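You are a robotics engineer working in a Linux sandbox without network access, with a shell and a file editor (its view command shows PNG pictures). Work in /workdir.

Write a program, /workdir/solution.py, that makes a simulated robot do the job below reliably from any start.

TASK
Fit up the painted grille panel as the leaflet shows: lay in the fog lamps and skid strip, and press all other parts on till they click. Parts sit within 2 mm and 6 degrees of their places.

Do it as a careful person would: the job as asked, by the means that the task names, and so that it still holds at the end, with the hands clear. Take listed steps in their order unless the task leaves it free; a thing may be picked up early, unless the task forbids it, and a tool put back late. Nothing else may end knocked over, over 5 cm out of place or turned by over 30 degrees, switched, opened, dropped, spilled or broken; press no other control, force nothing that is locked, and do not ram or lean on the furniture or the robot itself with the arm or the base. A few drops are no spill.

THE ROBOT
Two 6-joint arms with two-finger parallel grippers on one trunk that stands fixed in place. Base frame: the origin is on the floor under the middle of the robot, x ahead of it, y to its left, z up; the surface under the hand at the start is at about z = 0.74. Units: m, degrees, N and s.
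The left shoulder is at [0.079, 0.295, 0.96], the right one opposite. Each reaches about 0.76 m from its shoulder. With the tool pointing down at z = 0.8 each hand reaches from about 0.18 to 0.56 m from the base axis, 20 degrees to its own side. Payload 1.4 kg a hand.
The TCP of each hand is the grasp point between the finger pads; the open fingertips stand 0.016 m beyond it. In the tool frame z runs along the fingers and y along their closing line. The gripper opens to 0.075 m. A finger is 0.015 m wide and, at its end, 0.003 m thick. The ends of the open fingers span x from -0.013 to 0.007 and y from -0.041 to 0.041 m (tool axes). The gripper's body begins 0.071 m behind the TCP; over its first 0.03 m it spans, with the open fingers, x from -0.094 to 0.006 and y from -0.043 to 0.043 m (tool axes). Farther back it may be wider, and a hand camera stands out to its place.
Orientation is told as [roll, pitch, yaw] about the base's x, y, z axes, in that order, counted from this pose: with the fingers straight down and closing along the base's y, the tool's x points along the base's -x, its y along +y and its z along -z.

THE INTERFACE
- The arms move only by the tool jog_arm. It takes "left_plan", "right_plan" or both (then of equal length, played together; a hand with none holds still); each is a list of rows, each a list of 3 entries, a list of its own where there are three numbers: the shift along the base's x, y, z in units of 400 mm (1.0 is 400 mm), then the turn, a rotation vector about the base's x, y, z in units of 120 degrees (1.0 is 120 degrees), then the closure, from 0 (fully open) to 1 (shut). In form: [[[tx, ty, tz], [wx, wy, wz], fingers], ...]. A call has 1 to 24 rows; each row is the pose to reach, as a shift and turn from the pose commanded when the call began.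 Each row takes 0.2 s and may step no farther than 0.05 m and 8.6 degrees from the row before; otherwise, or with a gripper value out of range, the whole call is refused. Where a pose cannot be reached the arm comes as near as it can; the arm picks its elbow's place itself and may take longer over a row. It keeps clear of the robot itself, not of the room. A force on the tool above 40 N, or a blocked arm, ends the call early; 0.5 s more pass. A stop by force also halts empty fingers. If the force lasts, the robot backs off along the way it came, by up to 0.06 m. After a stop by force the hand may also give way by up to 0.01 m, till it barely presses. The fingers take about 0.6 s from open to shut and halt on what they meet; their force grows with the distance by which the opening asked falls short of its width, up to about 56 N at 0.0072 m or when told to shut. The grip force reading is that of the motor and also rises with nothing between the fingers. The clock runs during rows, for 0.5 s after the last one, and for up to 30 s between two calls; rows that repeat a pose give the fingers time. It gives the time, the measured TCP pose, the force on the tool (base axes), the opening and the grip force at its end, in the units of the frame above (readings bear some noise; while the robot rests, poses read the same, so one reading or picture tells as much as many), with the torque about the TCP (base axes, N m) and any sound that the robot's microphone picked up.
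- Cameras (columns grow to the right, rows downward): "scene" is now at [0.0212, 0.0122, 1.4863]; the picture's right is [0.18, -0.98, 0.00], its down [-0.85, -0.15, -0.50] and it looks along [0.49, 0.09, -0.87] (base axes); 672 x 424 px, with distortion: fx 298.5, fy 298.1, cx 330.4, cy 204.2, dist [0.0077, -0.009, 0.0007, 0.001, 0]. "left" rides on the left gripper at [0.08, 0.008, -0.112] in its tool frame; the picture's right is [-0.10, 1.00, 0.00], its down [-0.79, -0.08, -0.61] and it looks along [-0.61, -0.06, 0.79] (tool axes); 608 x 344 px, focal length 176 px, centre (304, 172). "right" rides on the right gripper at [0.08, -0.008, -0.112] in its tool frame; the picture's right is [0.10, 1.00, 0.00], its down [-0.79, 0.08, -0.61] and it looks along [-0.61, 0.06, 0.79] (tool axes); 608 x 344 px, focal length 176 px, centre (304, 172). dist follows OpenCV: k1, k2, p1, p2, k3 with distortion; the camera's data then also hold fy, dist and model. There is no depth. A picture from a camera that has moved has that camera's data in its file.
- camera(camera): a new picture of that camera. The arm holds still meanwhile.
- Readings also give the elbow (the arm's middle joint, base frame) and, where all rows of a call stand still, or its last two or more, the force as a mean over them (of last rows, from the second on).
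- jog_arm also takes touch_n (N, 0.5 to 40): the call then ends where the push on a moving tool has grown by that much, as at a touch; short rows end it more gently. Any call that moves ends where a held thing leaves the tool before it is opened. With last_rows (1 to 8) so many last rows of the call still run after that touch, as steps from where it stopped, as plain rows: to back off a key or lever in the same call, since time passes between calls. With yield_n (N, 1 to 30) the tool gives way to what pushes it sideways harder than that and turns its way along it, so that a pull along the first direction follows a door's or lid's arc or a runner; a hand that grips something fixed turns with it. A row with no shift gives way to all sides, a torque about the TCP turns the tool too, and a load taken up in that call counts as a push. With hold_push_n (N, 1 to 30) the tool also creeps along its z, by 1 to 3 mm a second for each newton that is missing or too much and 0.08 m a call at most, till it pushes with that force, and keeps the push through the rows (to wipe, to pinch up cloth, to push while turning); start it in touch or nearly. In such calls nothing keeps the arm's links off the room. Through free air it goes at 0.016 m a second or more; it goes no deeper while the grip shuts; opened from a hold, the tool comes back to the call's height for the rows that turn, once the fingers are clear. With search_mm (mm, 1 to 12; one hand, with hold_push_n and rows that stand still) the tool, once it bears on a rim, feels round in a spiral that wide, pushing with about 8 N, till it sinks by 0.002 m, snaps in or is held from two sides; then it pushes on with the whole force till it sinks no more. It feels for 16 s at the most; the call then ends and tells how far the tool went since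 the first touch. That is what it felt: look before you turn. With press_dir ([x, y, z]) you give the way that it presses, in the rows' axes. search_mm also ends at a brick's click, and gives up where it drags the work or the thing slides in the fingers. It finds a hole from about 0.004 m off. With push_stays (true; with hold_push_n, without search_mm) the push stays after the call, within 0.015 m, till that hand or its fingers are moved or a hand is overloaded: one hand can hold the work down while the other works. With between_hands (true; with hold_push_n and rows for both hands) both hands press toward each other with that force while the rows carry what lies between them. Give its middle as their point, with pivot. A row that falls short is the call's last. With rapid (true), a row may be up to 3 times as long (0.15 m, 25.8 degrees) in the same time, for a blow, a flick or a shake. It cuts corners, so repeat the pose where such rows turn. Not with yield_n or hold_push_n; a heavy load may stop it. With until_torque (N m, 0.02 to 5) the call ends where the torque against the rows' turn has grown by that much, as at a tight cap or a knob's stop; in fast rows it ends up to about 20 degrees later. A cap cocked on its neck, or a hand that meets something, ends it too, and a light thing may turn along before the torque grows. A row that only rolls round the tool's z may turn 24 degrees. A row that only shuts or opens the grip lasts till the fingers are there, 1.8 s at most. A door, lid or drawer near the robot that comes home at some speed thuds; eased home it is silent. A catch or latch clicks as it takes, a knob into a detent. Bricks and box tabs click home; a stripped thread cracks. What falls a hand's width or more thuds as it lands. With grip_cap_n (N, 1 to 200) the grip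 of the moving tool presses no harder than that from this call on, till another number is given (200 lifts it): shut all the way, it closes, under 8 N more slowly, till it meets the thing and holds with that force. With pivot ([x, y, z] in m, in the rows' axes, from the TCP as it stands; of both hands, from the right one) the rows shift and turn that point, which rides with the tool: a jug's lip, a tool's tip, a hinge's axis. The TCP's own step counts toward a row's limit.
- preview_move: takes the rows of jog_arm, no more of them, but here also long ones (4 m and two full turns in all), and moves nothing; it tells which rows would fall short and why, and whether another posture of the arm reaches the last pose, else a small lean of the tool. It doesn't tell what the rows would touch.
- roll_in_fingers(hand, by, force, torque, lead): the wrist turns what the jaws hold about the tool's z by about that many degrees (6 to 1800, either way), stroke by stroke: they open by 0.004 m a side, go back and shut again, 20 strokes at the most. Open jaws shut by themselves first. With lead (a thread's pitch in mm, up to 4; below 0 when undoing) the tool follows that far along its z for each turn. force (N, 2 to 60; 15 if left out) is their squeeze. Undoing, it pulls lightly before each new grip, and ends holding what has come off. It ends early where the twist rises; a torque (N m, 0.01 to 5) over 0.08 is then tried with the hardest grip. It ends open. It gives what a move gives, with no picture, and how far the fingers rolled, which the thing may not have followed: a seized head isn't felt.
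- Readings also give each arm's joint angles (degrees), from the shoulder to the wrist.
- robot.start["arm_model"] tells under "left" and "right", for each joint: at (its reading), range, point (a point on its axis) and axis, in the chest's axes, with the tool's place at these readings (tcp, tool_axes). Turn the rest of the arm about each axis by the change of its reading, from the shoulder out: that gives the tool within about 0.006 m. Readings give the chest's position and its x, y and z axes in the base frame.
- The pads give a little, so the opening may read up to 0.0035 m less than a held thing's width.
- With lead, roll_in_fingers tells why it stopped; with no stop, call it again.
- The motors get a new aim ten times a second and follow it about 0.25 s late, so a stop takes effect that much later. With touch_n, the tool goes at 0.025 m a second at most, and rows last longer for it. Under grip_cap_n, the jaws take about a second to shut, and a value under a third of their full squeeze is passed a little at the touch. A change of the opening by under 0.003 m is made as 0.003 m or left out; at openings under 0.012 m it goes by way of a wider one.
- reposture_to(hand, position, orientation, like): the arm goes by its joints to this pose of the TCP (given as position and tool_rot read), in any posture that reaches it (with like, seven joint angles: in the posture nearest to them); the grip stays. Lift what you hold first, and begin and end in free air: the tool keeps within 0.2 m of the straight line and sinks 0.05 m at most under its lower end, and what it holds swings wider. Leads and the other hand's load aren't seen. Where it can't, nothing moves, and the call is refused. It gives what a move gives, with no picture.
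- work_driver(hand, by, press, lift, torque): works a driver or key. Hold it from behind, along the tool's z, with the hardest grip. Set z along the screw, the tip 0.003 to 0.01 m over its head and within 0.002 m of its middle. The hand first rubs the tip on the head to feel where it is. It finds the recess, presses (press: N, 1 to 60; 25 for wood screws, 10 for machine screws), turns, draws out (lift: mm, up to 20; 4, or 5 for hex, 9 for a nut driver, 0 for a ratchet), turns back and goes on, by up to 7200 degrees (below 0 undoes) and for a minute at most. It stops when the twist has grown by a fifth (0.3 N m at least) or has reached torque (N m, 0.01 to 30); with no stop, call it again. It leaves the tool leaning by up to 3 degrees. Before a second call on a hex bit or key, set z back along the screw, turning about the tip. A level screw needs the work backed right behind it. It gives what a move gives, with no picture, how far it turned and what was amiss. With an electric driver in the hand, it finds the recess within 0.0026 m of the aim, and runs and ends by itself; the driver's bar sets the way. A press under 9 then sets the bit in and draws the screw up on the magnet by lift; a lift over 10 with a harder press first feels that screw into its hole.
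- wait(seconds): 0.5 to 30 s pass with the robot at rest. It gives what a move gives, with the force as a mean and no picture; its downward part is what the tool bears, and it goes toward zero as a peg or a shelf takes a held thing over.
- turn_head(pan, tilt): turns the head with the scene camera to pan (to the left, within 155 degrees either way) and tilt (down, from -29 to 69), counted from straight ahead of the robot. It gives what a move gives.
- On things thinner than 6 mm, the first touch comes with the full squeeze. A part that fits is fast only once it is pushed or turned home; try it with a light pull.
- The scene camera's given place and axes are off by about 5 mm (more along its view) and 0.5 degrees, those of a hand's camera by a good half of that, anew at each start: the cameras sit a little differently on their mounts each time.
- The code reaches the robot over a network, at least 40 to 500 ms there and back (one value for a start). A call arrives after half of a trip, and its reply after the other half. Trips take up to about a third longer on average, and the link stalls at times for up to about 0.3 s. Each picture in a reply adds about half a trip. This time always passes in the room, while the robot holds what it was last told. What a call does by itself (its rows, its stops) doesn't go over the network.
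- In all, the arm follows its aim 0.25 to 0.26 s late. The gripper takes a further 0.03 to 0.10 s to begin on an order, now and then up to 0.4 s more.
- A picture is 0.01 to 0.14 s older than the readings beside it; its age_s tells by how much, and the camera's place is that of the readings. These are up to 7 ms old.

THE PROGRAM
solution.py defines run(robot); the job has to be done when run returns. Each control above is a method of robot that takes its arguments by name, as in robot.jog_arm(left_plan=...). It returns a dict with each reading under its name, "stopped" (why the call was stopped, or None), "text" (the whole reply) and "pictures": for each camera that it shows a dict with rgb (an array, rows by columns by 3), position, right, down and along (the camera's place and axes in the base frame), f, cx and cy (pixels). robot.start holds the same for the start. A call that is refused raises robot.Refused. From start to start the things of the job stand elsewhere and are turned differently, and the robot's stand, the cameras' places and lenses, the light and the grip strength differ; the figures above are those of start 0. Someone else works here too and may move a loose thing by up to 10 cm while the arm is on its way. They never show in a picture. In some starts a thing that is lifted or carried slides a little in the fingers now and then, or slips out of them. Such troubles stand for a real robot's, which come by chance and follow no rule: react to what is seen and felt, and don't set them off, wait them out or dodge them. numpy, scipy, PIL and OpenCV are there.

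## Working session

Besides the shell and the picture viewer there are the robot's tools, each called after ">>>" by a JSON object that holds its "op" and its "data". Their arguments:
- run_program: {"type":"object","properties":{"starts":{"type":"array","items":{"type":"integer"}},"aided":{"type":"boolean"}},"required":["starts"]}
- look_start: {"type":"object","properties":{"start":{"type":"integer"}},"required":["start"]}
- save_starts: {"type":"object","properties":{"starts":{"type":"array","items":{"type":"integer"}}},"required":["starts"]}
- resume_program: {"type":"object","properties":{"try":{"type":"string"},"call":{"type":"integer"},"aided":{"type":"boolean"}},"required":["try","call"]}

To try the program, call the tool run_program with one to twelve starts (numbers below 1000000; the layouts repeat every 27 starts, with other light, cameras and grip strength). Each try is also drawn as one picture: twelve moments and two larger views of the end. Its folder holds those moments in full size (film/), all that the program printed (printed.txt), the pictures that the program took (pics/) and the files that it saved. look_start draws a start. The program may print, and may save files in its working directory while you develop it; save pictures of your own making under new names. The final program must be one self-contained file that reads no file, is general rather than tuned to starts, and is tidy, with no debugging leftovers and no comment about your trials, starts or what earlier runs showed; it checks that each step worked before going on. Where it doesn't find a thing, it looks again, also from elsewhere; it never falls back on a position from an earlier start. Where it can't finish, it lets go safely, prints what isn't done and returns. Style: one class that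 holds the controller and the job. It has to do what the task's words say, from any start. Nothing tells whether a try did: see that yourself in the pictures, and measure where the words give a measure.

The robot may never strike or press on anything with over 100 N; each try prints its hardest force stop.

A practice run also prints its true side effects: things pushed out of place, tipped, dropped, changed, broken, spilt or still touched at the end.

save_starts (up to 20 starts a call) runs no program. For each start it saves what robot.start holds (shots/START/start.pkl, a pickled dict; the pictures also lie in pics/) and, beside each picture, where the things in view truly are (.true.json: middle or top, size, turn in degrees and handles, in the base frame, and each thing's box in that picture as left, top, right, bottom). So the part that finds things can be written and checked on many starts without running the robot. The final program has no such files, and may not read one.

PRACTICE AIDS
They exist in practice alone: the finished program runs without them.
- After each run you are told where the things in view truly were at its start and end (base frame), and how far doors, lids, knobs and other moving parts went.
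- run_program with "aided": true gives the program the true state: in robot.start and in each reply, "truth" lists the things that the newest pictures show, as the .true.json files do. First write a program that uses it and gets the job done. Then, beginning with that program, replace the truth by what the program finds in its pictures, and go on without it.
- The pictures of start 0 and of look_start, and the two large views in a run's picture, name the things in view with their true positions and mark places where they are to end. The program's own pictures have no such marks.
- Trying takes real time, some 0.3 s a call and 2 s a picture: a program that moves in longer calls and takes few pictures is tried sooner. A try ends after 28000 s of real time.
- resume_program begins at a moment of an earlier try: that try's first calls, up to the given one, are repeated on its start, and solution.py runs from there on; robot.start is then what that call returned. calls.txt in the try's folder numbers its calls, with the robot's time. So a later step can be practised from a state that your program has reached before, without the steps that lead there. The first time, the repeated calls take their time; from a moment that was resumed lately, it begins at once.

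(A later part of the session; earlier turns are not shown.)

```bash
cd /workdir && ls && ls src dev && wc -l src/* && cat dev/build.sh && grep -n "0.011" src/*.py
```

```text
__pycache__
dev
old
pics
runs
shots
solution.py
src
src_017
src_018
src_019
src_021
src_023
src_027
src_029
src_033
src_034
src_038
src_042
src_043
src_049
start0
v
dev:
alltruth.py
base0.py
bias.py
blocks.py
bodyfit.py
build.sh
cal.pkl
cal0.pkl
cal1.pkl
cal7.pkl
calcam.py
calib.py
calib2.py
calib3.py
camtilt.py
camtilt2.py
contact.py
core.py
crop.py
depths.py
detall.py
dettest.py
diperr.py
dipq.py
dips.py
e1.py
e2.py
e21.py
e22.py
e25.py
e3.py
e4.py
e5.py
e6.py
e7.py
e8.py
e9.py
early.py
ed.py
ends.py
fallen.py
fallen2.py
far.py
far2.py
farlist.py
felt.py
fin.py
fitfing.py
fitparts.py
fitshape.py
fitviews.py
fl.sh
fp.py
fric.py
full.py
gripstat.py
hasfallen.py
hooks.py
hovertest.py
kin.py
kinlib.py
lastat.py
layouts.pkl
lengthwise.py
lib.py
lifted.py
ln.sh
meas.pkl
mkresume.py
mont.py
moves.py
near.py
nearblock.py
notice.py
oldcal.py
panel0.py
panels.pkl
phead.py
pickset.py
pics.py
pinned.py
plantest.py
presses.py
presstest.py
prevfit.py
prevfit2.py
rd.sh
res.py
rs.sh
seated.py
seefit.py
seepanel.py
setseq.py
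setstat.py
settle.py
shoves.py
shovetest.py
sl.sh
slatgap.py
slatreg.py
slatz.py
slides.py
slips.py
st.py
stack.py
state.py
steers.py
stops.py
stripdips.py
sunk.py
swept.py
t_drag.py
t_edge.py
t_grip.py
t_home.py
t_radar.py
t_roll.py
t_shove.py
topple.py
tr.py
trials.py
vis0.py
why.py

src:
a_core.py
b_shapes.py
c_vision.py
d_plan.py
e_finding.py
f_job.py
z_run.py
  186 src/a_core.py
  148 src/b_shapes.py
  183 src/c_vision.py
  357 src/d_plan.py
  257 src/e_finding.py
  740 src/f_job.py
    7 src/z_run.py
 1878 total
#!/bin/sh
# usage: build.sh [experiment.py]  (no argument: the final program)
cd /workdir; if [ -n "$1" ]; then cat src/[a-y]_*.py dev/hooks.py "$@" > solution.py; else cat src/[a-z]_*.py > solution.py; fi; python3 -m py_compile solution.py && wc -l solution.py
src/d_plan.py:282:    gaps, levels = uniform(0.011, 0.022, count), uniform(TABLE_Z + 6 * MM, corners[:, 2].max() - 3 * MM, count)
src/f_job.py:477:        self.travel(arm, self.hover(plan, 0.011))
src/f_job.py:520:            self.go(arm, shift(z=-0.011) @ backed_off(self.tool(arm), 0.012), speed=0.03)
src/f_job.py:624:            self.set_jaws(arm, plan.width + 0.011)
```

```bash
cd /workdir && cat src/a_core.py src/b_shapes.py
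```

```text
"""Fits up the grille panel: finds each part, takes it, sets it in its place and presses it home."""
import re
from copy import deepcopy
from types import SimpleNamespace

import cv2
import numpy as np
from scipy.optimize import linear_sum_assignment
from scipy.spatial import ConvexHull
from scipy.spatial.transform import Rotation

MM = 0.001
DEG = np.pi / 180
TABLE_Z = 0.74
PANEL_Z = 0.774


# Poses are 4 x 4 matrices; most helpers also take stacks of them.

def shift(x=0.0, y=0.0, z=0.0):
    offset = np.stack(np.broadcast_arrays(x, y, z), -1)
    pose = np.tile(np.eye(4), offset.shape[:-1] + (1, 1))
    pose[..., :3, 3] = offset
    return pose


def turn(axis, angle):
    i, j = {"x": (1, 2), "y": (2, 0), "z": (0, 1)}[axis]
    pose = np.tile(np.eye(4), np.shape(angle) + (1, 1))
    pose[..., i, i] = pose[..., j, j] = np.cos(angle)
    pose[..., j, i] = np.sin(angle)
    pose[..., i, j] = -np.sin(angle)
    return pose


def to_pose(vector):
    """Pose from a shift and a rotation vector."""
    vector = np.asarray(vector, float)
    pose = shift(vector[..., 0], vector[..., 1], vector[..., 2])
    pose[..., :3, :3] = Rotation.from_rotvec(vector[..., 3:]).as_matrix()
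    return pose


def to_vector(pose):
    return np.concatenate([pose[..., :3, 3], Rotation.from_matrix(pose[..., :3, :3]).as_rotvec()], -1)


def inverse(pose):
    return np.linalg.inv(pose)


def apply(pose, points):
    points = np.asarray(points, float)
    if points.ndim == 1:
        return pose[..., :3, :3] @ points + pose[..., :3, 3]
    return points @ np.swapaxes(pose[..., :3, :3], -1, -2) + pose[..., None, :3, 3]


def norm(vectors):
    return np.linalg.norm(vectors, axis=-1)


def difference(pose, origin):
    """The shift and the rotation vector that lead from one pose to another."""
    return np.concatenate([(pose - origin)[..., :3, 3], to_vector(pose @ inverse(origin))[..., 3:]], -1)


# The arm. Joints: azimuth, shoulder, elbow, wrist pitch, wrist swing, roll.

SHOULDER = {"left": shift(0.06, 0.3, 0.96), "right": shift(0.06, -0.3, 0.96)}
FINGERS_DOWN = turn("y", np.pi)
WRIST_TO_TOOL = shift(-0.044, 0, -0.1663) @ FINGERS_DOWN
SHOULDER_OFFSET, UPPER_ARM, FOREARM, FOREARM_BEND, WRIST_LINK = 0.02, 0.264, 0.25224, 13.76 * DEG, 0.074
JOINT_LOW = np.array([-140, -60, 27, -86, -80, -117]) * DEG
JOINT_HIGH = np.array([140, 115, 165, 86, 80, 117]) * DEG
FRICTION = np.array([0.17, 0.33, 0.26, 0.15, 0.19, 0.16]) * DEG
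STIFFNESS = np.array([80, 80, 80, 10, 10, 10])


def forward(joints):
    """Tool pose in the shoulder's frame."""
    azimuth, shoulder, elbow, pitch, swing, roll = np.moveaxis(joints, -1, 0)
    return (turn("z", azimuth) @ shift(x=SHOULDER_OFFSET) @ turn("y", shoulder) @ shift(z=UPPER_ARM)
            @ turn("y", elbow - FOREARM_BEND) @ shift(z=FOREARM) @ turn("y", pitch + FOREARM_BEND - np.pi)
            @ shift(z=-WRIST_LINK) @ turn("x", swing) @ turn("z", roll) @ WRIST_TO_TOOL)


def backward(pose):
    """Joint angles for a tool pose in the shoulder's frame; the elbow is straight if it is too far."""
    wrist = pose @ inverse(WRIST_TO_TOOL)
    azimuth = np.arctan2(wrist[..., 1, 3], wrist[..., 0, 3])
    wrist = turn("z", -azimuth) @ wrist
    lean = np.arctan2(wrist[..., 0, 2], wrist[..., 2, 2])
    swing = -np.arcsin(np.clip(wrist[..., 1, 2], -1, 1))
    roll = np.arctan2(wrist[..., 1, 0], wrist[..., 1, 1])
    out = wrist[..., 0, 3] + WRIST_LINK * np.sin(lean) - SHOULDER_OFFSET
    up = wrist[..., 2, 3] + WRIST_LINK * np.cos(lean)
    bend = np.arccos(np.clip((out**2 + up**2 - UPPER_ARM**2 - FOREARM**2) / (2 * UPPER_ARM * FOREARM), -1, 1))
    shoulder = np.arctan2(out, up) - np.arctan2(FOREARM * np.sin(bend), UPPER_ARM + FOREARM * np.cos(bend))
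    elbow = bend + FOREARM_BEND
    return np.stack([azimuth, shoulder, elbow, lean + np.pi - shoulder - elbow, swing, roll], -1)


def limited(joints):
    """Joint angles brought within their limits. An elbow that is too straight bends without lowering the hand."""
    bending = np.maximum(JOINT_LOW[2] - joints[..., 2:3], 0)
    return np.clip(joints + bending * [0, -0.49, 1, -0.51, 0, 0], JOINT_LOW, JOINT_HIGH)


def yielding(joints, point=(0, 0, 0.015)):
    """How far each joint gives for a newton that pushes a point of the tool along x, along y and up."""
    places = apply(forward(joints[..., None, :] + 1e-5 * np.eye(7, 6)), point).swapaxes(-1, -2)
    return (places[..., :6] - places[..., 6:]) / 1e-5 / STIFFNESS


# What is estimated for each arm: how it differs from its readings, and the pose of the part it deals with.

OFFSETS, BASE, MOUNT, GIVE, LOCAL, PART = (slice(6 * k, 6 * k + 6) for k in range(6))
LOCAL_SIGMA = np.array([0.09, 0.07, 0.09, 0.17, 0.15, 0.2]) * DEG
GIVE_MEAN = np.array([0.13, 0.045, 0.045, 0.4, 0.17, 0.09]) * DEG
STATE_SIGMA = np.concatenate([np.array([1, 2, 2, 3.5, 1.5, 3.5]) * DEG, [16 * MM, 9 * MM, 9 * MM], [0.7 * DEG] * 3,
                              [2 * MM, 2.5 * MM, 3.5 * MM], [0.35 * DEG] * 3, 0.6 * GIVE_MEAN, LOCAL_SIGMA, [MM] * 6])


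def true_joints(arm, states, joints):
    """Joint angles for their readings, with offsets, sag under gravity and play in the gears."""
    _, shoulder, elbow, pitch, _, _ = np.moveaxis(joints, -1, 0)
    upper, fore = UPPER_ARM * np.sin(shoulder), FOREARM * np.sin(shoulder + elbow - FOREARM_BEND)
    hand = apply(forward(joints * [0, 1, 1, 1, 1, 1]), [-0.025, 0, -0.09])
    at_wrist = 6.2 * WRIST_LINK * np.sin(shoulder + elbow + pitch)
    at_wrist += 6.9 * (hand[..., 0] - SHOULDER_OFFSET - upper - fore)
    at_elbow = at_wrist + 20.3 * fore
    loads = np.stack(np.broadcast_arrays(arm.play, at_elbow + 32.6 * upper, at_elbow, at_wrist,
                                         -np.tanh(hand[..., 1] / 0.007), 0), -1)
    actual = joints + states[..., OFFSETS] + states[..., LOCAL] + states[..., GIVE] * loads
    actual[..., 3] += states[..., GIVE][..., 5] * np.tanh(at_wrist / 0.1)
    return actual


def true_tool(arm, states, joints):
    return SHOULDER[arm.name] @ to_pose(states[..., BASE]) @ forward(true_joints(arm, states, joints))


def joints_for(arm, poses):
    """The joint readings at which the tool truly has these poses in the room."""
    joints = wanted = backward(inverse(SHOULDER[arm.name] @ to_pose(arm.belief.mean[BASE])) @ poses)
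    for _ in range(2):
        joints = joints + wanted - true_joints(arm, arm.belief.mean, joints)
    return joints


def new_belief(sigma):
    return SimpleNamespace(mean=np.zeros(len(sigma)), cov=np.diag(np.square(sigma)))


def loosen(belief, block, sigma, keep=0.0):
    """Keeps only a share of what is known about a block of the state and adds new doubt."""
    belief.mean[block] *= keep
    belief.cov[block] *= keep
    belief.cov[:, block] *= keep
    belief.cov[block, block] += np.diag(np.square(sigma))


def root_of(belief):
    return np.linalg.cholesky(belief.cov + 1e-14 * np.eye(len(belief.mean)))


def adjust(belief, misfit, sigma, start=None, outlier=np.inf, shared=0.0):
    """The belief after learning that misfit(state) is zero, within sigma and an error shared by all entries."""
    root, size = root_of(belief), len(belief.mean)
    place = np.append(np.zeros(size) if start is None else np.linalg.solve(root, start - belief.mean), 0)
    for _ in range(3):
        state = belief.mean + root @ place[:size]
        values = misfit(np.vstack([state, state + 1e-3 * root.T]))
        slopes = np.vstack([(values[1:] - values[0]) / 1e-3, np.full(values.shape[1], shared)])
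        errors = values[0] + shared * place[size]
        weighted = slopes / np.square(sigma) / (1 + (errors / outlier) ** 2) ** 2
        information = weighted @ slopes.T + np.eye(size + 1)
        place -= np.linalg.solve(information, weighted @ errors + place)
    return SimpleNamespace(mean=belief.mean + root @ place[:size], surprise=norm(place),
                           cov=root @ inverse(information)[:size, :size] @ root.T)


def nudged(pose, about, vector):
    """A pose after a small shift and a turn about a point."""
    return shift(*about) @ to_pose(vector) @ shift(*-about) @ pose


# Shapes are unions of convex solids of one colour each, given in millimetres.

WOOD, BLACK, BLUE, GREY, WHITE, CHROME = range(6)
PALETTE = np.array([[200, 150, 80], [25, 25, 28], [75, 145, 190], [145, 145, 148], [225, 225, 225], [140, 140, 140.0]])


def prism(outline, low, high):
    return np.array([(x, y, z) for x, y in outline for z in (low, high)], float)


def oblong(length, width, x=0.0, y=0.0, corner=0.0):
    angles = (np.arange(4)[:, None] + np.linspace(0, 1, 4 if corner else 1)) * np.pi / 2
    centres = np.array([[1, 1], [-1, 1], [-1, -1], [1, -1]]) * [length / 2 - corner, width / 2 - corner] + [x, y]
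    return (centres[:, None] + corner * np.stack([np.cos(angles), np.sin(angles)], -1)).reshape(-1, 2)


def circle(diameter, x=0.0, y=0.0):
    angles = np.arange(24) * 15 * DEG
    return 0.5035 * diameter * np.stack([np.cos(angles), np.sin(angles)], -1) + [x, y]


def opening(outline, level=0.0):
    """A hole, as the dark patch that it makes in a face."""
    return prism(outline, level, level + 0.05), BLACK


def make_shape(traced, plain=()):
    """Face planes of all solids, and sample points along the edges of those that are traced in pictures."""
    planes, samples, corners = [], [], []
    for index, (points, colour) in enumerate([*traced, *plain]):
        hull = ConvexHull(np.asarray(points) * MM)
        planes.append(np.unique(hull.equations.round(7), axis=0))
        corners.append(hull.points[hull.vertices])
        for face, side in np.argwhere(hull.neighbors > np.arange(len(hull.neighbors))[:, None]):
            normals = hull.equations[[face, hull.neighbors[face, side]], :3]
            first, last = hull.points[np.delete(hull.simplices[face], side)]
            if index < len(traced) and normals[0] @ normals[1] < 0.9999 and norm(last - first) > 0.3 * MM:
                count = int(np.ceil(norm(last - first) / (3 * MM)))
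                step = (last - first) / count
                samples += [[*(first + (k + 0.5) * step), *step, *normals.ravel(), colour] for k in range(count)]
    samples, points = np.reshape(samples, (-1, 13)), np.vstack(corners)
    centre = (points.min(0) + points.max(0)) / 2
    return SimpleNamespace(planes=np.vstack(planes), starts=np.cumsum([0] + [len(p) for p in planes[:-1]]),
                           colours=np.array([colour for _, colour in [*traced, *plain]]), solids=corners,
                           corners=points, centre=centre, radius=norm(points - centre).max(),
                           points=samples[:, :3], steps=samples[:, 3:6], faces=samples[:, 6:12].reshape(-1, 2, 3),
                           paint=samples[:, 12].astype(int))


def make_finger(sections, side):
    """Each section: z, back x, front x, inner y and outer y, counted from the gripping face."""
    rings = [[(back, side * inner, z), (front, side * inner, z),
              (front, side * outer, z), (back, side * (inner + 1), z)]
             for z, back, front, inner, outer in sections]
    pieces = [(a + b, BLACK) for a, b in zip(rings, rings[1:])]
    return make_shape(pieces[:-1], pieces[-1:])


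FINGER_SECTIONS = [(16.9, -5, 5.9, 0.15, 2.7), (5, -15.9, 6.3, 0.15, 4.5), (-10.8, -29.9, 6.5, 1, 7.2),
                   (-46.3, -58.9, 6.3, 2.6, 22.3), (-66, -72, 6.3, 3, 30)]
FINGERS = {side: make_finger(FINGER_SECTIONS, side) for side in (1, -1)}
PALM = make_shape([], [(prism(oblong(104, 104, -42), -170, -62), BLACK)])

PANEL_OUTLINE = [(-206, -105), (206, -105), (240, -20), (240, 97), (232, 105), (-232, 105), (-240, 97), (-240, -20)]
PANEL_HOLES = [[(-83.9, -21.85), (83.9, -21.85), (137.3, 93.3), (-137.3, 93.3)], oblong(300.8, 24.8, 0, -82),
               circle(48.4, -186, 6), circle(48.4, 186, 6), oblong(62.2, 10, -188, 72), oblong(62.2, 10, 188, 72),
               circle(17.3, -124, -30), circle(17.3, 124, -30), oblong(36.3, 16.4, -60, -44),
               oblong(20.2, 16.4, 0, -44), circle(22.4, 60, -44)]
RIM_LEVEL = -0.7  # the rounded rims show a little below the panel's top
PANEL_CLAMPS = [(prism(oblong(length, width, x, 110), -34, top), GREY)
                for x in (-175, 175) for length, width, top in ((50, 20, -22), (32, 20, 3), (10, 10, 9))]
PANEL = make_shape([opening(hole, RIM_LEVEL) for hole in PANEL_HOLES],
                   [(prism(PANEL_OUTLINE, -34, RIM_LEVEL), BLUE)] + PANEL_CLAMPS)


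def round_solid(*levels):
    """A turned body from (diameter, height) pairs."""
    return np.array([(x, y, z) for diameter, z in levels for x, y in circle(diameter)])


def make_ring():
    points = round_solid((57, 0), (57, 17.5), (43, 17.5), (43, 14), (48.5, 0)).reshape(5, -1, 3)
    return make_shape([(points[:, [k - 1, k]].reshape(-1, 3), BLACK) for k in range(points.shape[1])])


def make_slat(length):
    top = np.vstack([prism(oblong(length, 11), 12, 12.5), prism(oblong(length - 3, 8), 13, 14)])
    return make_shape([(top, CHROME)], [(prism(oblong(length - 0.1, 10.9), 0, 12), WOOD)])


def make_plug(stub, sunk, head, height):
    """A painted cap on a stub. Its wall mirrors what is round it."""
    return make_shape([(prism(circle(stub), 0, sunk), BLACK),
                       (round_solid((head - 1, height - 1.8), (head - 4, height)), BLUE)],
                      [(prism(circle(head - 1.1), sunk, height - 1.8), WOOD)])


def make_kind(name, shape, seats, width, sunk, stub, length=0, clicks=True, spots=(0,), tilts=(0,), falls=(), lean=0):
    """A kind of part. Its origin is the middle of its underside, and x runs along it.

    seats: the places of its origin on the panel; width: across the jaws; sunk: how much of it the fingers must
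    leave free; stub: how far it goes in; length: none for round parts; spots: where along x it may be pressed;
    tilts: the ways it lies on the table, turned about x; falls: the same once it has been knocked over;
    lean: how far it may lean about x as it goes in.
    """
    return SimpleNamespace(name=name, shape=shape, seats=[shift(*np.multiply(seat, MM)) for seat in seats],
                           width=width * MM, sunk=sunk * MM, stub=stub * MM, length=length * MM,
                           clicks=clicks, spots=np.multiply(spots, MM), height=shape.corners[:, 2].max(),
                           tilts=np.multiply(tilts, DEG), falls=np.multiply(falls, DEG),
                           leans=turn("x", np.arange(-lean, lean + 1, 4) * DEG),
                           turns=turn("z", np.arange(0, 360, 180 if length else 15) * DEG))


RIVET_PLACES = (-120, -40, 40, 120)
SLATS = [make_kind(name + " chrome slat", make_slat(162 + 26 * k), [(0, 28 * k - 6, -2)], 12, 4, 7, 162 + 26 * k,
                   spots=range(-60, 61, 15), lean=28)
         for k, name in enumerate(["shortest", "short", "long", "longest"])]
FOG_LAMP = make_kind("fog lamp", make_shape(
    [(prism(circle(48), 0, 27), BLACK)],
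    [(prism(circle(42), 27, 27.5), CHROME), (round_solid((31, 28), (24, 36)), WHITE)]),
    [(-186, 6, -16), (186, 6, -16)], 48, 16, 16, clicks=False)
LAMP_RING = make_kind("lamp ring", make_ring(), [(-186, 6, 0), (186, 6, 0)], 57, 3, 12)
RUNNING_LAMP = make_kind("running lamp", make_shape(
    [(prism(oblong(61, 9), 0, 8), BLACK), (prism(oblong(72, 16, corner=4), 7.5, 16), BLACK),
     (prism(oblong(68, 12, corner=3), 16, 19), WHITE)]), [(-188, 72, -8), (188, 72, -8)], 16, 8, 8, 72, falls=(78,))
SENSOR = make_kind("parking sensor", make_plug(16.4, 12, 21.6, 21), [(-124, -30, -12), (124, -30, -12)], 22, 12, 12,
                   falls=(77, 180))
TOWING_COVER = make_kind("towing eye cover", make_plug(21.4, 8, 30.6, 17), [(60, -44, -8)], 31, 8, 8)
FRONT_CAMERA = make_kind("front camera", make_shape(
    [(prism(oblong(19.6, 15.4), 0, 11), BLACK), (prism(oblong(26, 22, corner=2), 11, 21.2), GREY)],
    [(round_solid((13, 21), (13, 24), (4, 27)), CHROME)]),
    [(0, -44, -11)], 22, 11, 11, 26, tilts=(90, 73.5), falls=(0, 158))
RADAR_COVER = make_kind("radar cover", make_shape(
    [(prism(oblong(35.4, 15.4), 0, 8), BLACK), (prism(oblong(45.6, 23.4, corner=3), 8.3, 15), BLACK),
     (np.vstack([prism(oblong(44, 22, corner=3), 15, 15.3), prism(oblong(40, 18), 15, 17)]), CHROME)]),
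    [(-60, -44, -8)], 24, 8, 8, 46)
SKID_STRIP = make_kind("skid strip", make_shape(
    [(prism(oblong(300, 24), 0, 12), GREY)] + [opening(circle(7.5, x), 12) for x in RIVET_PLACES]),
    [(0, -82, -3)], 24, 3, 3, 300, clicks=False)
RIVET = make_kind("push rivet", make_shape(
    [(round_solid((4.6, 0), (6.3, 1), (6.3, 20)), BLACK),
     (round_solid((15.7, 19.3), (15.7, 25.3), (12.5, 27), (7, 28)), BLACK)]),
    [(x, -82, -10.5) for x in RIVET_PLACES], 16, 19, 19.5, tilts=(75,), falls=(180,))
LEAFLET = [*SLATS[::-1], FOG_LAMP, LAMP_RING, RUNNING_LAMP, SENSOR, TOWING_COVER, FRONT_CAMERA, RADAR_COVER,
           SKID_STRIP, RIVET]
BLOCK = make_kind("block", make_shape([(prism(oblong(94, 94), 0, 23), WOOD)]), [], 94, 0, 0, 94)  # with a margin
```

```bash
cd /workdir && sed -n 1,400p src/f_job.py
```

```text
PARKED = {"left": shift(0.12, 0.56, 1.0) @ turn("z", 70 * DEG) @ FINGERS_DOWN,
          "right": shift(0.12, -0.56, 1.0) @ turn("z", -70 * DEG) @ FINGERS_DOWN}
HEAD_TURNS = [(0, 60), (-12, 55), (12, 64)]
EMPTY_GAP = 2 * MM
TIP_GIVE = 0.5 * MM
GRIP_SIGMA = [0.6, 0.3, 0.55, 0.5, 0.7, 0.7]
DIP_SPREAD = np.array([0.5, 1.6, 0]) * MM  # the jaws centre a part, so it is mostly off across their closing line
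STIR_FORCES = np.array([(sideways * np.cos(angle), sideways * np.sin(angle), -3)
                        for angle, sideways in enumerate([0, *np.linspace(0.7, 1.7, 19), 0.8, 0])])


class GrilleFitter:
    """The controller and the job. A step that fails raises RuntimeError and is tried again from a fresh look."""

    def __init__(self, robot):
        self.robot = robot
        self.arms = [SimpleNamespace(name=name, belief=new_belief(STATE_SIGMA), joints=np.zeros(6), play=0.0, moves=0,
                                     opening=WIDEST, held=None, parked=False) for name in SHOULDER]
        self.ground, self.table = np.zeros(MAP_SIZE, np.float32), np.zeros(MAP_SIZE, bool)
        self.unseen, self.room = np.ones(MAP_SIZE), make_room([], self.ground, self.table, [])
        self.panel, self.head_error, self.doubted, self.attempt = None, None, None, ("head", shift())
        self.sightings, self.loose, self.fitted, self.blocks, self.failures, self.clicks = [], [], [], [], [], 0
        self.block_moved, self.rolls_due, self.roll_axis = False, 0, np.ones(3)
        self.note(robot.start)
        for arm in self.arms:
            arm.belief.mean[GIVE], arm.command = GIVE_MEAN, arm.reading
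            arm.mount = inverse(arm.reading) @ read_picture(robot.start["pictures"][arm.name]).pose

    # Moving

    def call(self, control, **arguments):
        """Uses one of the robot's controls, and counts the parts that are heard to click home or come off."""
        try:
            reply = getattr(self.robot, control)(**arguments)
        except self.robot.Refused as refusal:
            raise RuntimeError(f"{control} was refused ({refusal})") from None
        self.clicks += len(re.findall(r"\bsnap\b", reply["text"])) - len(re.findall(r"\bpop\b", reply["text"]))
        return reply

    def note(self, reply):
        for arm in self.arms:
            reading = shift(*reply[arm.name + "_position"])
            reading[:3, :3] = Rotation.from_euler("xyz", reply[arm.name + "_tool_rot"], degrees=True).as_matrix()
            self.follow(arm, reading @ FINGERS_DOWN)
            arm.gap, arm.force = reply[arm.name + "_gripper_width"], np.array(reply[arm.name + "_wrist_force"])

    def follow(self, arm, reading):
        joints = backward(inverse(SHOULDER[arm.name]) @ reading)
        step = joints - arm.joints
        arm.reading, arm.joints, arm.play = reading, joints, np.clip(arm.play - step[0] / GIVE_MEAN[0], -1, 1)
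        keep = np.exp(-norm(step) / 0.6 - min(10 * norm(step), 0.03))
        stretched = 1 + max(50 - joints[2] / DEG, 0) / 8
        loosen(arm.belief, LOCAL, LOCAL_SIGMA * stretched * np.sqrt(1 - keep**2), keep)

    def tool(self, arm, states=None):
        return true_tool(arm, arm.belief.mean if states is None else states, arm.joints)

    def command(self, arm, poses):
        rows = [[(step[:3] / 0.4).tolist(), (step[3:] / DEG / 120).tolist(), float(max(1 - arm.opening / WIDEST, 0))]
                for step in difference(np.array(poses), arm.command)]
        reply = self.call("jog_arm", **{arm.name + "_plan": rows})
        self.note(reply)
        arm.parked, arm.command = False, poses[-1]
        return reply

    def jog(self, arm, goals, speed):
        """Commands a list of poses; raises if the arm is stopped on the way."""
        poses = [arm.command]
        for goal in goals:
            step = to_vector(inverse(poses[-1]) @ goal)
            count = int(max(5 * norm(step[:3]) / speed, norm(step[3:]) / (8 * DEG))) + 1
            poses += list(poses[-1] @ to_pose(np.outer(np.arange(1, count + 1) / count, step)))
        for first in range(1, len(poses), 24):
            reply = self.command(arm, poses[first:first + 24])
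            if "robot's body" in reply["text"]:
                self.command(arm, [shift(0.025, 0, 0.02) @ arm.command] * 3)
            if reply["stopped"] or "out of reach" in reply["text"]:
                arm.command, arm.moves = arm.reading, 0
                raise RuntimeError(f"the {arm.name} arm was held up ({reply['stopped'] or 'out of reach'})")

    def steer(self, arm, waypoints, speed):
        """Goes through joint readings, leading each joint by its friction. Returns how far off the tool ends."""
        lead = np.clip(backward(inverse(SHOULDER[arm.name]) @ arm.command) - arm.joints, -FRICTION, FRICTION)
        waypoints, commands = limited(waypoints), []
        for last, joints in zip([arm.joints, *waypoints], waypoints):
            sliding = FRICTION * np.sign(joints - last)
            lead = sliding + (lead - sliding) * np.exp(-np.abs(joints - last) / (0.15 * DEG))
            commands.append(SHOULDER[arm.name] @ forward(joints + lead))
        commands = np.array(commands + commands[-1:] * 2)
        cramped = np.maximum(4 * MM - platform_gap(apply(commands, whole_hand(arm.gap))), 0)
        self.jog(arm, shift(x=cramped) @ commands, speed)
        return difference(arm.reading, SHOULDER[arm.name] @ forward(waypoints[-1]))

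    def go(self, arm, *tools, speed=0.06):
        """Takes the tool along straight lines through poses in the room. Returns how far off it ends."""
        route = [self.tool(arm)]
        for tool in tools:
            step = to_vector(inverse(route[-1]) @ tool)
            count = int(6 * norm(step[:3]) / speed) + 1
            route += list(route[-1] @ to_pose(np.outer(np.arange(1, count + 1) / count, step)))
        return self.steer(arm, joints_for(arm, np.array(route[1:])), 0.2)[:3]

    def settle(self, arm, tool, tolerance):
        """Goes to a pose more exactly than friction allows in one move. The longer that takes, the less it asks for."""
        lead, error = np.zeros(3), difference(self.tool(arm), tool)[:3]
        for step in range(12):
            if norm(error) < tolerance * max(step / 3.5, 1):
                break
            error = self.go(arm, shift(*lead) @ tool) + lead
            lead = np.clip(lead - 0.6 * np.clip(error, -4 * MM, 4 * MM), -10 * MM, 10 * MM)

    def set_jaws(self, arm, opening):
        arm.opening = opening
        self.jog(arm, [arm.command] * 5, 0.2)

    def rise(self, arm, height):
        self.go(arm, shift(z=height) @ self.tool(arm))

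    def touch_down(self, arm, tool):
        """Lowers the tool a little past a pose, and farther if need be, until something bears it."""
        for beyond in (6 * MM, 11 * MM, 17 * MM, 24 * MM):
            if self.go(arm, backed_off(tool, -beyond), speed=0.025)[2] > 3.2 * MM:
                return
        raise RuntimeError(f"the {arm.name} hand met nothing on its way down")

    def press(self, arm):
        """Bears straight down, harder each time, until there is a click. Then eases off the same way."""
        rest, clicks = arm.joints, self.clicks
        give = yielding(rest)[2]
        most = 0.21 / norm((forward(rest - give) - forward(rest))[:3, 3])
        for force in np.unique(np.minimum([12, 19, 24, 28, 31], most)):
            aim = arm.joints - force * give
            self.jog(arm, [SHOULDER[arm.name] @ forward(aim)] * 3, 0.08)
            if self.clicks > clicks or norm(arm.force) > 30:
                break
        self.jog(arm, SHOULDER[arm.name] @ forward(np.linspace(aim, rest, 5)), 0.12)

    def travel(self, arm, tool):
        for other in self.arms:
            if other is not arm:
                self.park(other)
        self.attempt = arm.name, tool
        self.cross(arm, joints_for(arm, tool))

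    def park(self, arm):
        if not arm.parked:
            self.cross(arm, backward(inverse(SHOULDER[arm.name]) @ PARKED[arm.name]))
            arm.parked = True

    def cross(self, arm, goal):
        """Up, across and down to a posture, drawing the arm in or out if something tall stands in the way."""
        count = int(np.abs((goal - arm.joints) * [1.5, 1, 1, 1, 1, 1]).max() / (6 * DEG)) + 2
        direct = true_tool(arm, arm.belief.mean, np.linspace(arm.joints, goal, count))
        points = whole_hand(arm.gap)
        if arm.held:
            points = np.vstack([points, apply(self.in_hand(arm), arm.held.kind.shape.points[::5])])
        inward = unit((SHOULDER[arm.name] - direct)[:, :2, 3])
        inward *= np.minimum(3 * np.sin(np.linspace(0, np.pi, count)), 1)[:, None]
        routes = []
        for pull in (0, -0.04, 0.04, -0.08, 0.08, -0.14, 0.14, 0.2) if count > 3 else (0,):
            route = shift(*(pull * inward).T) @ direct
            level = (route[:, 2, 3] - clearance(self.room.coarse, apply(route, points))).max() + 0.02
            route[:, 2, 3] = np.maximum(route[:, 2, 3], min(level, 0.87))
            joints = limited(joints_for(arm, route))
            swept = apply(true_tool(arm, arm.belief.mean, joints), points)
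            cramped, blocked = np.maximum(0.015 - platform_gap(swept), 0), clearance(self.room.coarse, swept) < 0
            routes.append((abs(pull) + np.sum(20 * cramped + blocked), joints))
        joints = min(routes, key=lambda entry: entry[0])[1]
        descent = joints[-1] + np.outer([0, 0, 0.1, 0.5, 1], goal - joints[-1])
        error = self.steer(arm, np.vstack([joints[:1], joints, descent]), 0.12 if arm.held else 0.22)
        # The robot doesn't tell which pose it was last commanded; moves through free air show it.
        arm.moves += 1
        arm.command = nudged(arm.command, arm.command[:3, 3], error / min(arm.moves, 6))

    # Seeing

    def take_picture(self, camera):
        return read_picture(self.call("camera", camera=camera)["pictures"][camera])

    def hand_bodies(self, arm):
        return [(FINGERS[side], shift(y=side * arm.gap / 2)) for side in FINGERS] + [(PALM, shift())]

    def fixed_bodies(self):
        return [(PANEL, self.panel)] + bodies_of(self.fitted)

    def camera(self, arm, states):
        return self.tool(arm, states) @ arm.mount @ to_pose(states[..., MOUNT])

    def in_view(self, arm, leaving_out):
        """The bodies that may hide something from a hand's camera, in its frame."""
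        if arm.held:
            arm.held.pose = self.part_pose(arm)
        parts = without(self.fitted + self.loose + [arm.held], [None, *leaving_out])
        bodies = moved(self.tool(arm), self.hand_bodies(arm)) + bodies_of(parts)
        return moved(inverse(self.camera(arm, arm.belief.mean)), bodies)

    def look(self, arm, doubted=None):
        """Takes a picture with a hand's camera and learns from the panel in it where the hand truly is."""
        picture = self.take_picture(arm.name)
        self.follow(arm, picture.pose @ inverse(arm.mount))
        marks = [part for part in without(self.fitted, [doubted]) if WOOD not in part.kind.shape.colours]
        least_share = 0.5
        for doubt, least_length in ((0, 30), (0.25, 90)):
            belief = deepcopy(arm.belief)
            for block in (OFFSETS, BASE):
                loosen(belief, block, doubt * STATE_SIGMA[block], 1)
            fit = trace(picture, belief, lambda states: inverse(self.camera(arm, states)),
                        [(PANEL, self.panel)] + bodies_of(marks), self.in_view(arm, marks))
            picture.placed = (fit.share > least_share and fit.length > least_length
                              and fit.surprise < min(3 + fit.length / 60, 14 * fit.share - 4))
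            if picture.placed:
                arm.belief = fit
                break
            least_share = np.clip(fit.share + 0.25, 0.6, 0.75)
        picture.pose = self.camera(arm, arm.belief.mean)
        return picture

    def attend(self, arm, pose, about, sigma):
        """Starts a new estimate of the pose of a part: in the room or, if it is held, in the tool's frame."""
        arm.focus = pose, about
        loosen(arm.belief, PART, np.multiply(sigma, [MM, MM, MM, DEG, DEG, DEG]))

    def in_hand(self, arm, states=None):
        return nudged(*arm.focus, (arm.belief.mean if states is None else states)[..., PART])

    def part_pose(self, arm, states=None):
        return self.tool(arm, states) @ self.in_hand(arm, states) if arm.held else self.in_hand(arm, states)

    def sight(self, arm, part):
        """Learns from a new picture where the attended part is against the hand. Returns whether it may be there."""
        picture = self.look(arm, part)
        others = self.in_view(arm, [part]) + [(PANEL, inverse(picture.pose) @ self.panel)]
        fit = trace(picture, arm.belief, lambda states: inverse(self.camera(arm, states)) @ self.part_pose(arm, states),
                    [(part.kind.shape, shift())], others)
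        if fit.share > 0.4 and fit.surprise < 8 * fit.share:
            arm.belief = fit
        part.pose = self.part_pose(arm)
        if part.kind in SLATS and lengthwise_error(picture, part, others) > 8 * MM:
            return False
        return fit.share > 0.35 or fit.length <= 10 * fit.share

    def calibrate(self, arm):
        """Finds the hand's camera against its fingers, then the arm's errors from views of the panel."""
        side = np.sign(SHOULDER[arm.name][1, 3])
        centre = apply(self.panel, [-0.1 * side, -0.03, 0])
        centre[0] = min(centre[0], 0.45)
        bearing = heading(centre - SHOULDER[arm.name][:3, 3])
        self.travel(arm, shift(0.4, 0.42 * side, 0.86) @ turn("y", 10 * DEG) @ FINGERS_DOWN)
        for opening in (WIDEST, 0.025):
            self.set_jaws(arm, opening)
            fit = trace(self.take_picture(arm.name), arm.belief,
                        lambda states: inverse(arm.mount @ to_pose(states[..., MOUNT])), self.hand_bodies(arm), [])
            if fit.share > 0.5:
                arm.belief = fit
        placed = 0
        for yaw, pitch, height in ((0, -10, 0.11), (70, -10, 0.08), (30, -32, 0.08), (-40, -5, 0.08), (0, 0, 0.13)):
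            self.travel(arm, shift(*centre) @ shift(z=height) @ turn("z", bearing + side * yaw * DEG)
                        @ turn("y", pitch * DEG) @ FINGERS_DOWN)
            placed += self.look(arm).placed
            if placed == 4:
                break
        if placed < 2:
            raise RuntimeError(f"the {arm.name} hand's camera doesn't find the panel")

    def take_stock(self, leaving_out=None):
        """Decides which sighting is which part, and maps all that may be in the way."""
        self.loose = identify(self.sightings, [kind for kind in LEAFLET for _ in self.open_seats(kind)])
        strays = [matches[0] for matches in others_than(self.sightings, self.loose) if matches[0].worth > 0.3]
        bodies = self.fixed_bodies() + bodies_of(without(self.blocks + self.loose + strays, [leaving_out]))
        self.room = make_room(bodies, self.ground, self.table, self.failures)

    def notice(self, picture, hiding=()):
        """Brings the sightings up to date with a picture."""
        view = lay_out(picture, [*self.fixed_bodies(), (PLATFORM, shift()), *hiding])
        view.bulky = set_aside_bulky(view)
        view.present &= ~grown(self.ground > 0, 6 * MM)
        found = find_things(view, [kind for kind in LEAFLET if self.open_seats(kind)])
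        self.sightings, self.blocks = merge_sightings(self.sightings, found, view), find_block(view) or self.blocks
        self.unseen *= np.where(view.scanned, np.where(grown(view.present, 0.015), 0.4, 0.04), 1)
        self.take_stock()
        return view

    def survey(self):
        """Looks over the table from the head, with both arms out of the way."""
        for arm in self.arms:
            self.park(arm)
        pan, tilt = HEAD_TURNS[len(self.failures) % len(HEAD_TURNS)]
        self.call("turn_head", pan=pan, tilt=tilt)
        picture = self.take_picture("scene")
        if self.panel is None:
            self.panel, self.head_error = find_panel(picture)
        picture.pose, self.unseen[:], self.ground[:] = picture.pose @ self.head_error, 1, 0
        view = self.notice(picture)
        self.ground, self.table = np.float32((TABLE_Z + 0.25) * view.bulky), ~grown(~view.table, 0.02)
        self.take_stock()

    def view_spots(self, spots, weights, arms, doubted=()):
        """Takes a hand's camera over some spots. Doubted parts count only if they are seen anew."""
        self.sightings = others_than(self.sightings, doubted)
        self.take_stock()
        arm, tool = plan_view(arms, self.room, spots, weights)
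        self.travel(arm, tool)
        return self.notice(self.look(arm), moved(self.tool(arm), self.hand_bodies(arm)))

    def missing(self, kind):
        """Whether a kind is still to be found. A slat's length is only sure once all slats are told apart."""
        return any(self.open_seats(other) and not of_kind(self.loose, other)
                   for other in (SLATS if kind in SLATS else [kind]))

    def look_for(self, kind):
        """Looks with the hands' cameras wherever the table has been seen least, until a part of a kind turns up."""
        spots = MAP_POINTS[::8, ::8]
        for _ in range(3 if of_kind(self.loose, kind) else 10):
            likely = (grown(self.table, 0.07) & (self.room.coarse < TABLE_Z + MM))[::8, ::8]
            likely &= (reach_to(spots) < LONGEST_REACH) & (spots[..., 0] > 0.16)
            self.view_spots(spots[likely], self.unseen[::8, ::8][likely], self.arms)
            if not self.missing(kind):
                return

    # Handling

    def choose(self, parts, stopover=None):
        """Plans the next carry for whichever of some like parts and whichever of their seats go together best."""
        options = []
        for part in parts:
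            self.take_stock(part)
            options += [(plan_carry(self.arms, self.room, part, seat, stopover=False), seat)
                        for seat in self.open_seats(part.kind)]
        plan, seat = min(options, key=lambda option: (option[0].cost, option[0].reach))
        self.take_stock(plan.part)
        # Half-hidden slats may be mistaken for one another, so one of them is first laid out in the open.
        unsure = [kind for kind in SLATS
                  if self.open_seats(kind) and not any(part.whole for part in of_kind(self.loose, kind))]
        return plan_carry(self.arms, self.room, plan.part, seat, plan.part.kind in unsure[1:] or stopover)

    def single_out(self, kind, fetched=None):
        """Finds a part of a kind, makes sure of it from close by, and returns the plan for it.

        fetched: an earlier sighting of the very part that is wanted, if it is only to be brought nearer.
        """
        surveyed = False
        for _ in range(7):
            if (self.missing(kind) or fetched and len(of_kind(self.loose, kind)) < len(kind.seats)) and not surveyed:
                self.survey()
                surveyed = True
            if self.missing(kind):
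                self.look_for(kind)
            parts = of_kind(self.loose, kind)
            if not parts:
                break
            plan = self.choose([nearest(parts, fetched)] if fetched else parts)
            extent = np.array([max(kind.length, kind.width), kind.width, 0]) / 2 + 0.02
            spots = apply(shift(*middle(plan.part)[:2], TABLE_Z + 0.01) @ turn("z", heading(plan.part.pose[:, 0])),
                          [extent * (x, y, 0) for x in (-1, -0.5, 0, 0.5, 1) for y in (-1, 0, 1)])
            arms = [plan.arm] if plan.cost < 200 else self.arms
            view = self.view_spots(spots, np.ones(len(spots)), arms, [plan.part])
            seen = [part for part in of_kind(self.loose, kind)
                    if part.eye is view.eye and (part.whole or norm(middle(part) - middle(plan.part)) < 8 * MM)]
            if seen:
                return self.choose([nearest(seen, plan.part)], bool(fetched) or None)
            self.failures.append(self.attempt)
        raise RuntimeError(f"no {kind.name} is in sight")

    def awkward(self, plan):
        """Whether a grip is too far off, slants badly, or has no room. Small round caps spring out of a scant grip."""
        grasp = plan.part.pose @ plan.approach
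        limit = 120 if plan.part.kind in (SENSOR, TOWING_COVER) and not plan.part.tilt else 400
        return (plan.cost > limit or abs(grasp[2, 1]) > 0.37
                or clearance(self.room.fine, apply(grasp, finger_points(plan.width + 2 * MM))) < 0)

    def shove(self, part, arm, route):
        self.set_jaws(arm, 0)
        self.take_stock()
        self.travel(arm, shift(z=0.03) @ route[0])
        self.look(arm)
        for height in (0.02, 0):
            self.settle(arm, shift(z=height) @ route[0], 1.5 * MM)
        self.go(arm, *route[1:], speed=0.03)
        part.pose = route[2] @ inverse(route[1]) @ part.pose
        clear = route[0] @ inverse(route[1]) @ route[2]
        self.go(arm, shift(z=3 * MM) @ clear, shift(z=0.03) @ clear)

    def make_way(self, plan):
        """Slides the block a little aside if it hems a part in, or else an awkward part. Returns whether it did."""
        for block in self.blocks:
            if not self.block_moved and plan.cost > 150 and beside(block, [plan.part]):
                self.take_stock(block)
                shove = plan_shove(self.arms, self.room, block, *ways_apart(block, beside(block, self.loose)))
                if shove:
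                    self.block_moved = True
                    self.shove(block, *shove)
                    return True
        self.take_stock(plan.part)
        if plan.part.kind.length < 0.1 and self.awkward(plan):
            shove = plan_shove(self.arms, self.room, plan.part, *ways_to_ease(self.arms, self.room, plan.part))
            if shove:
                self.shove(plan.part, *shove)
                return True
```

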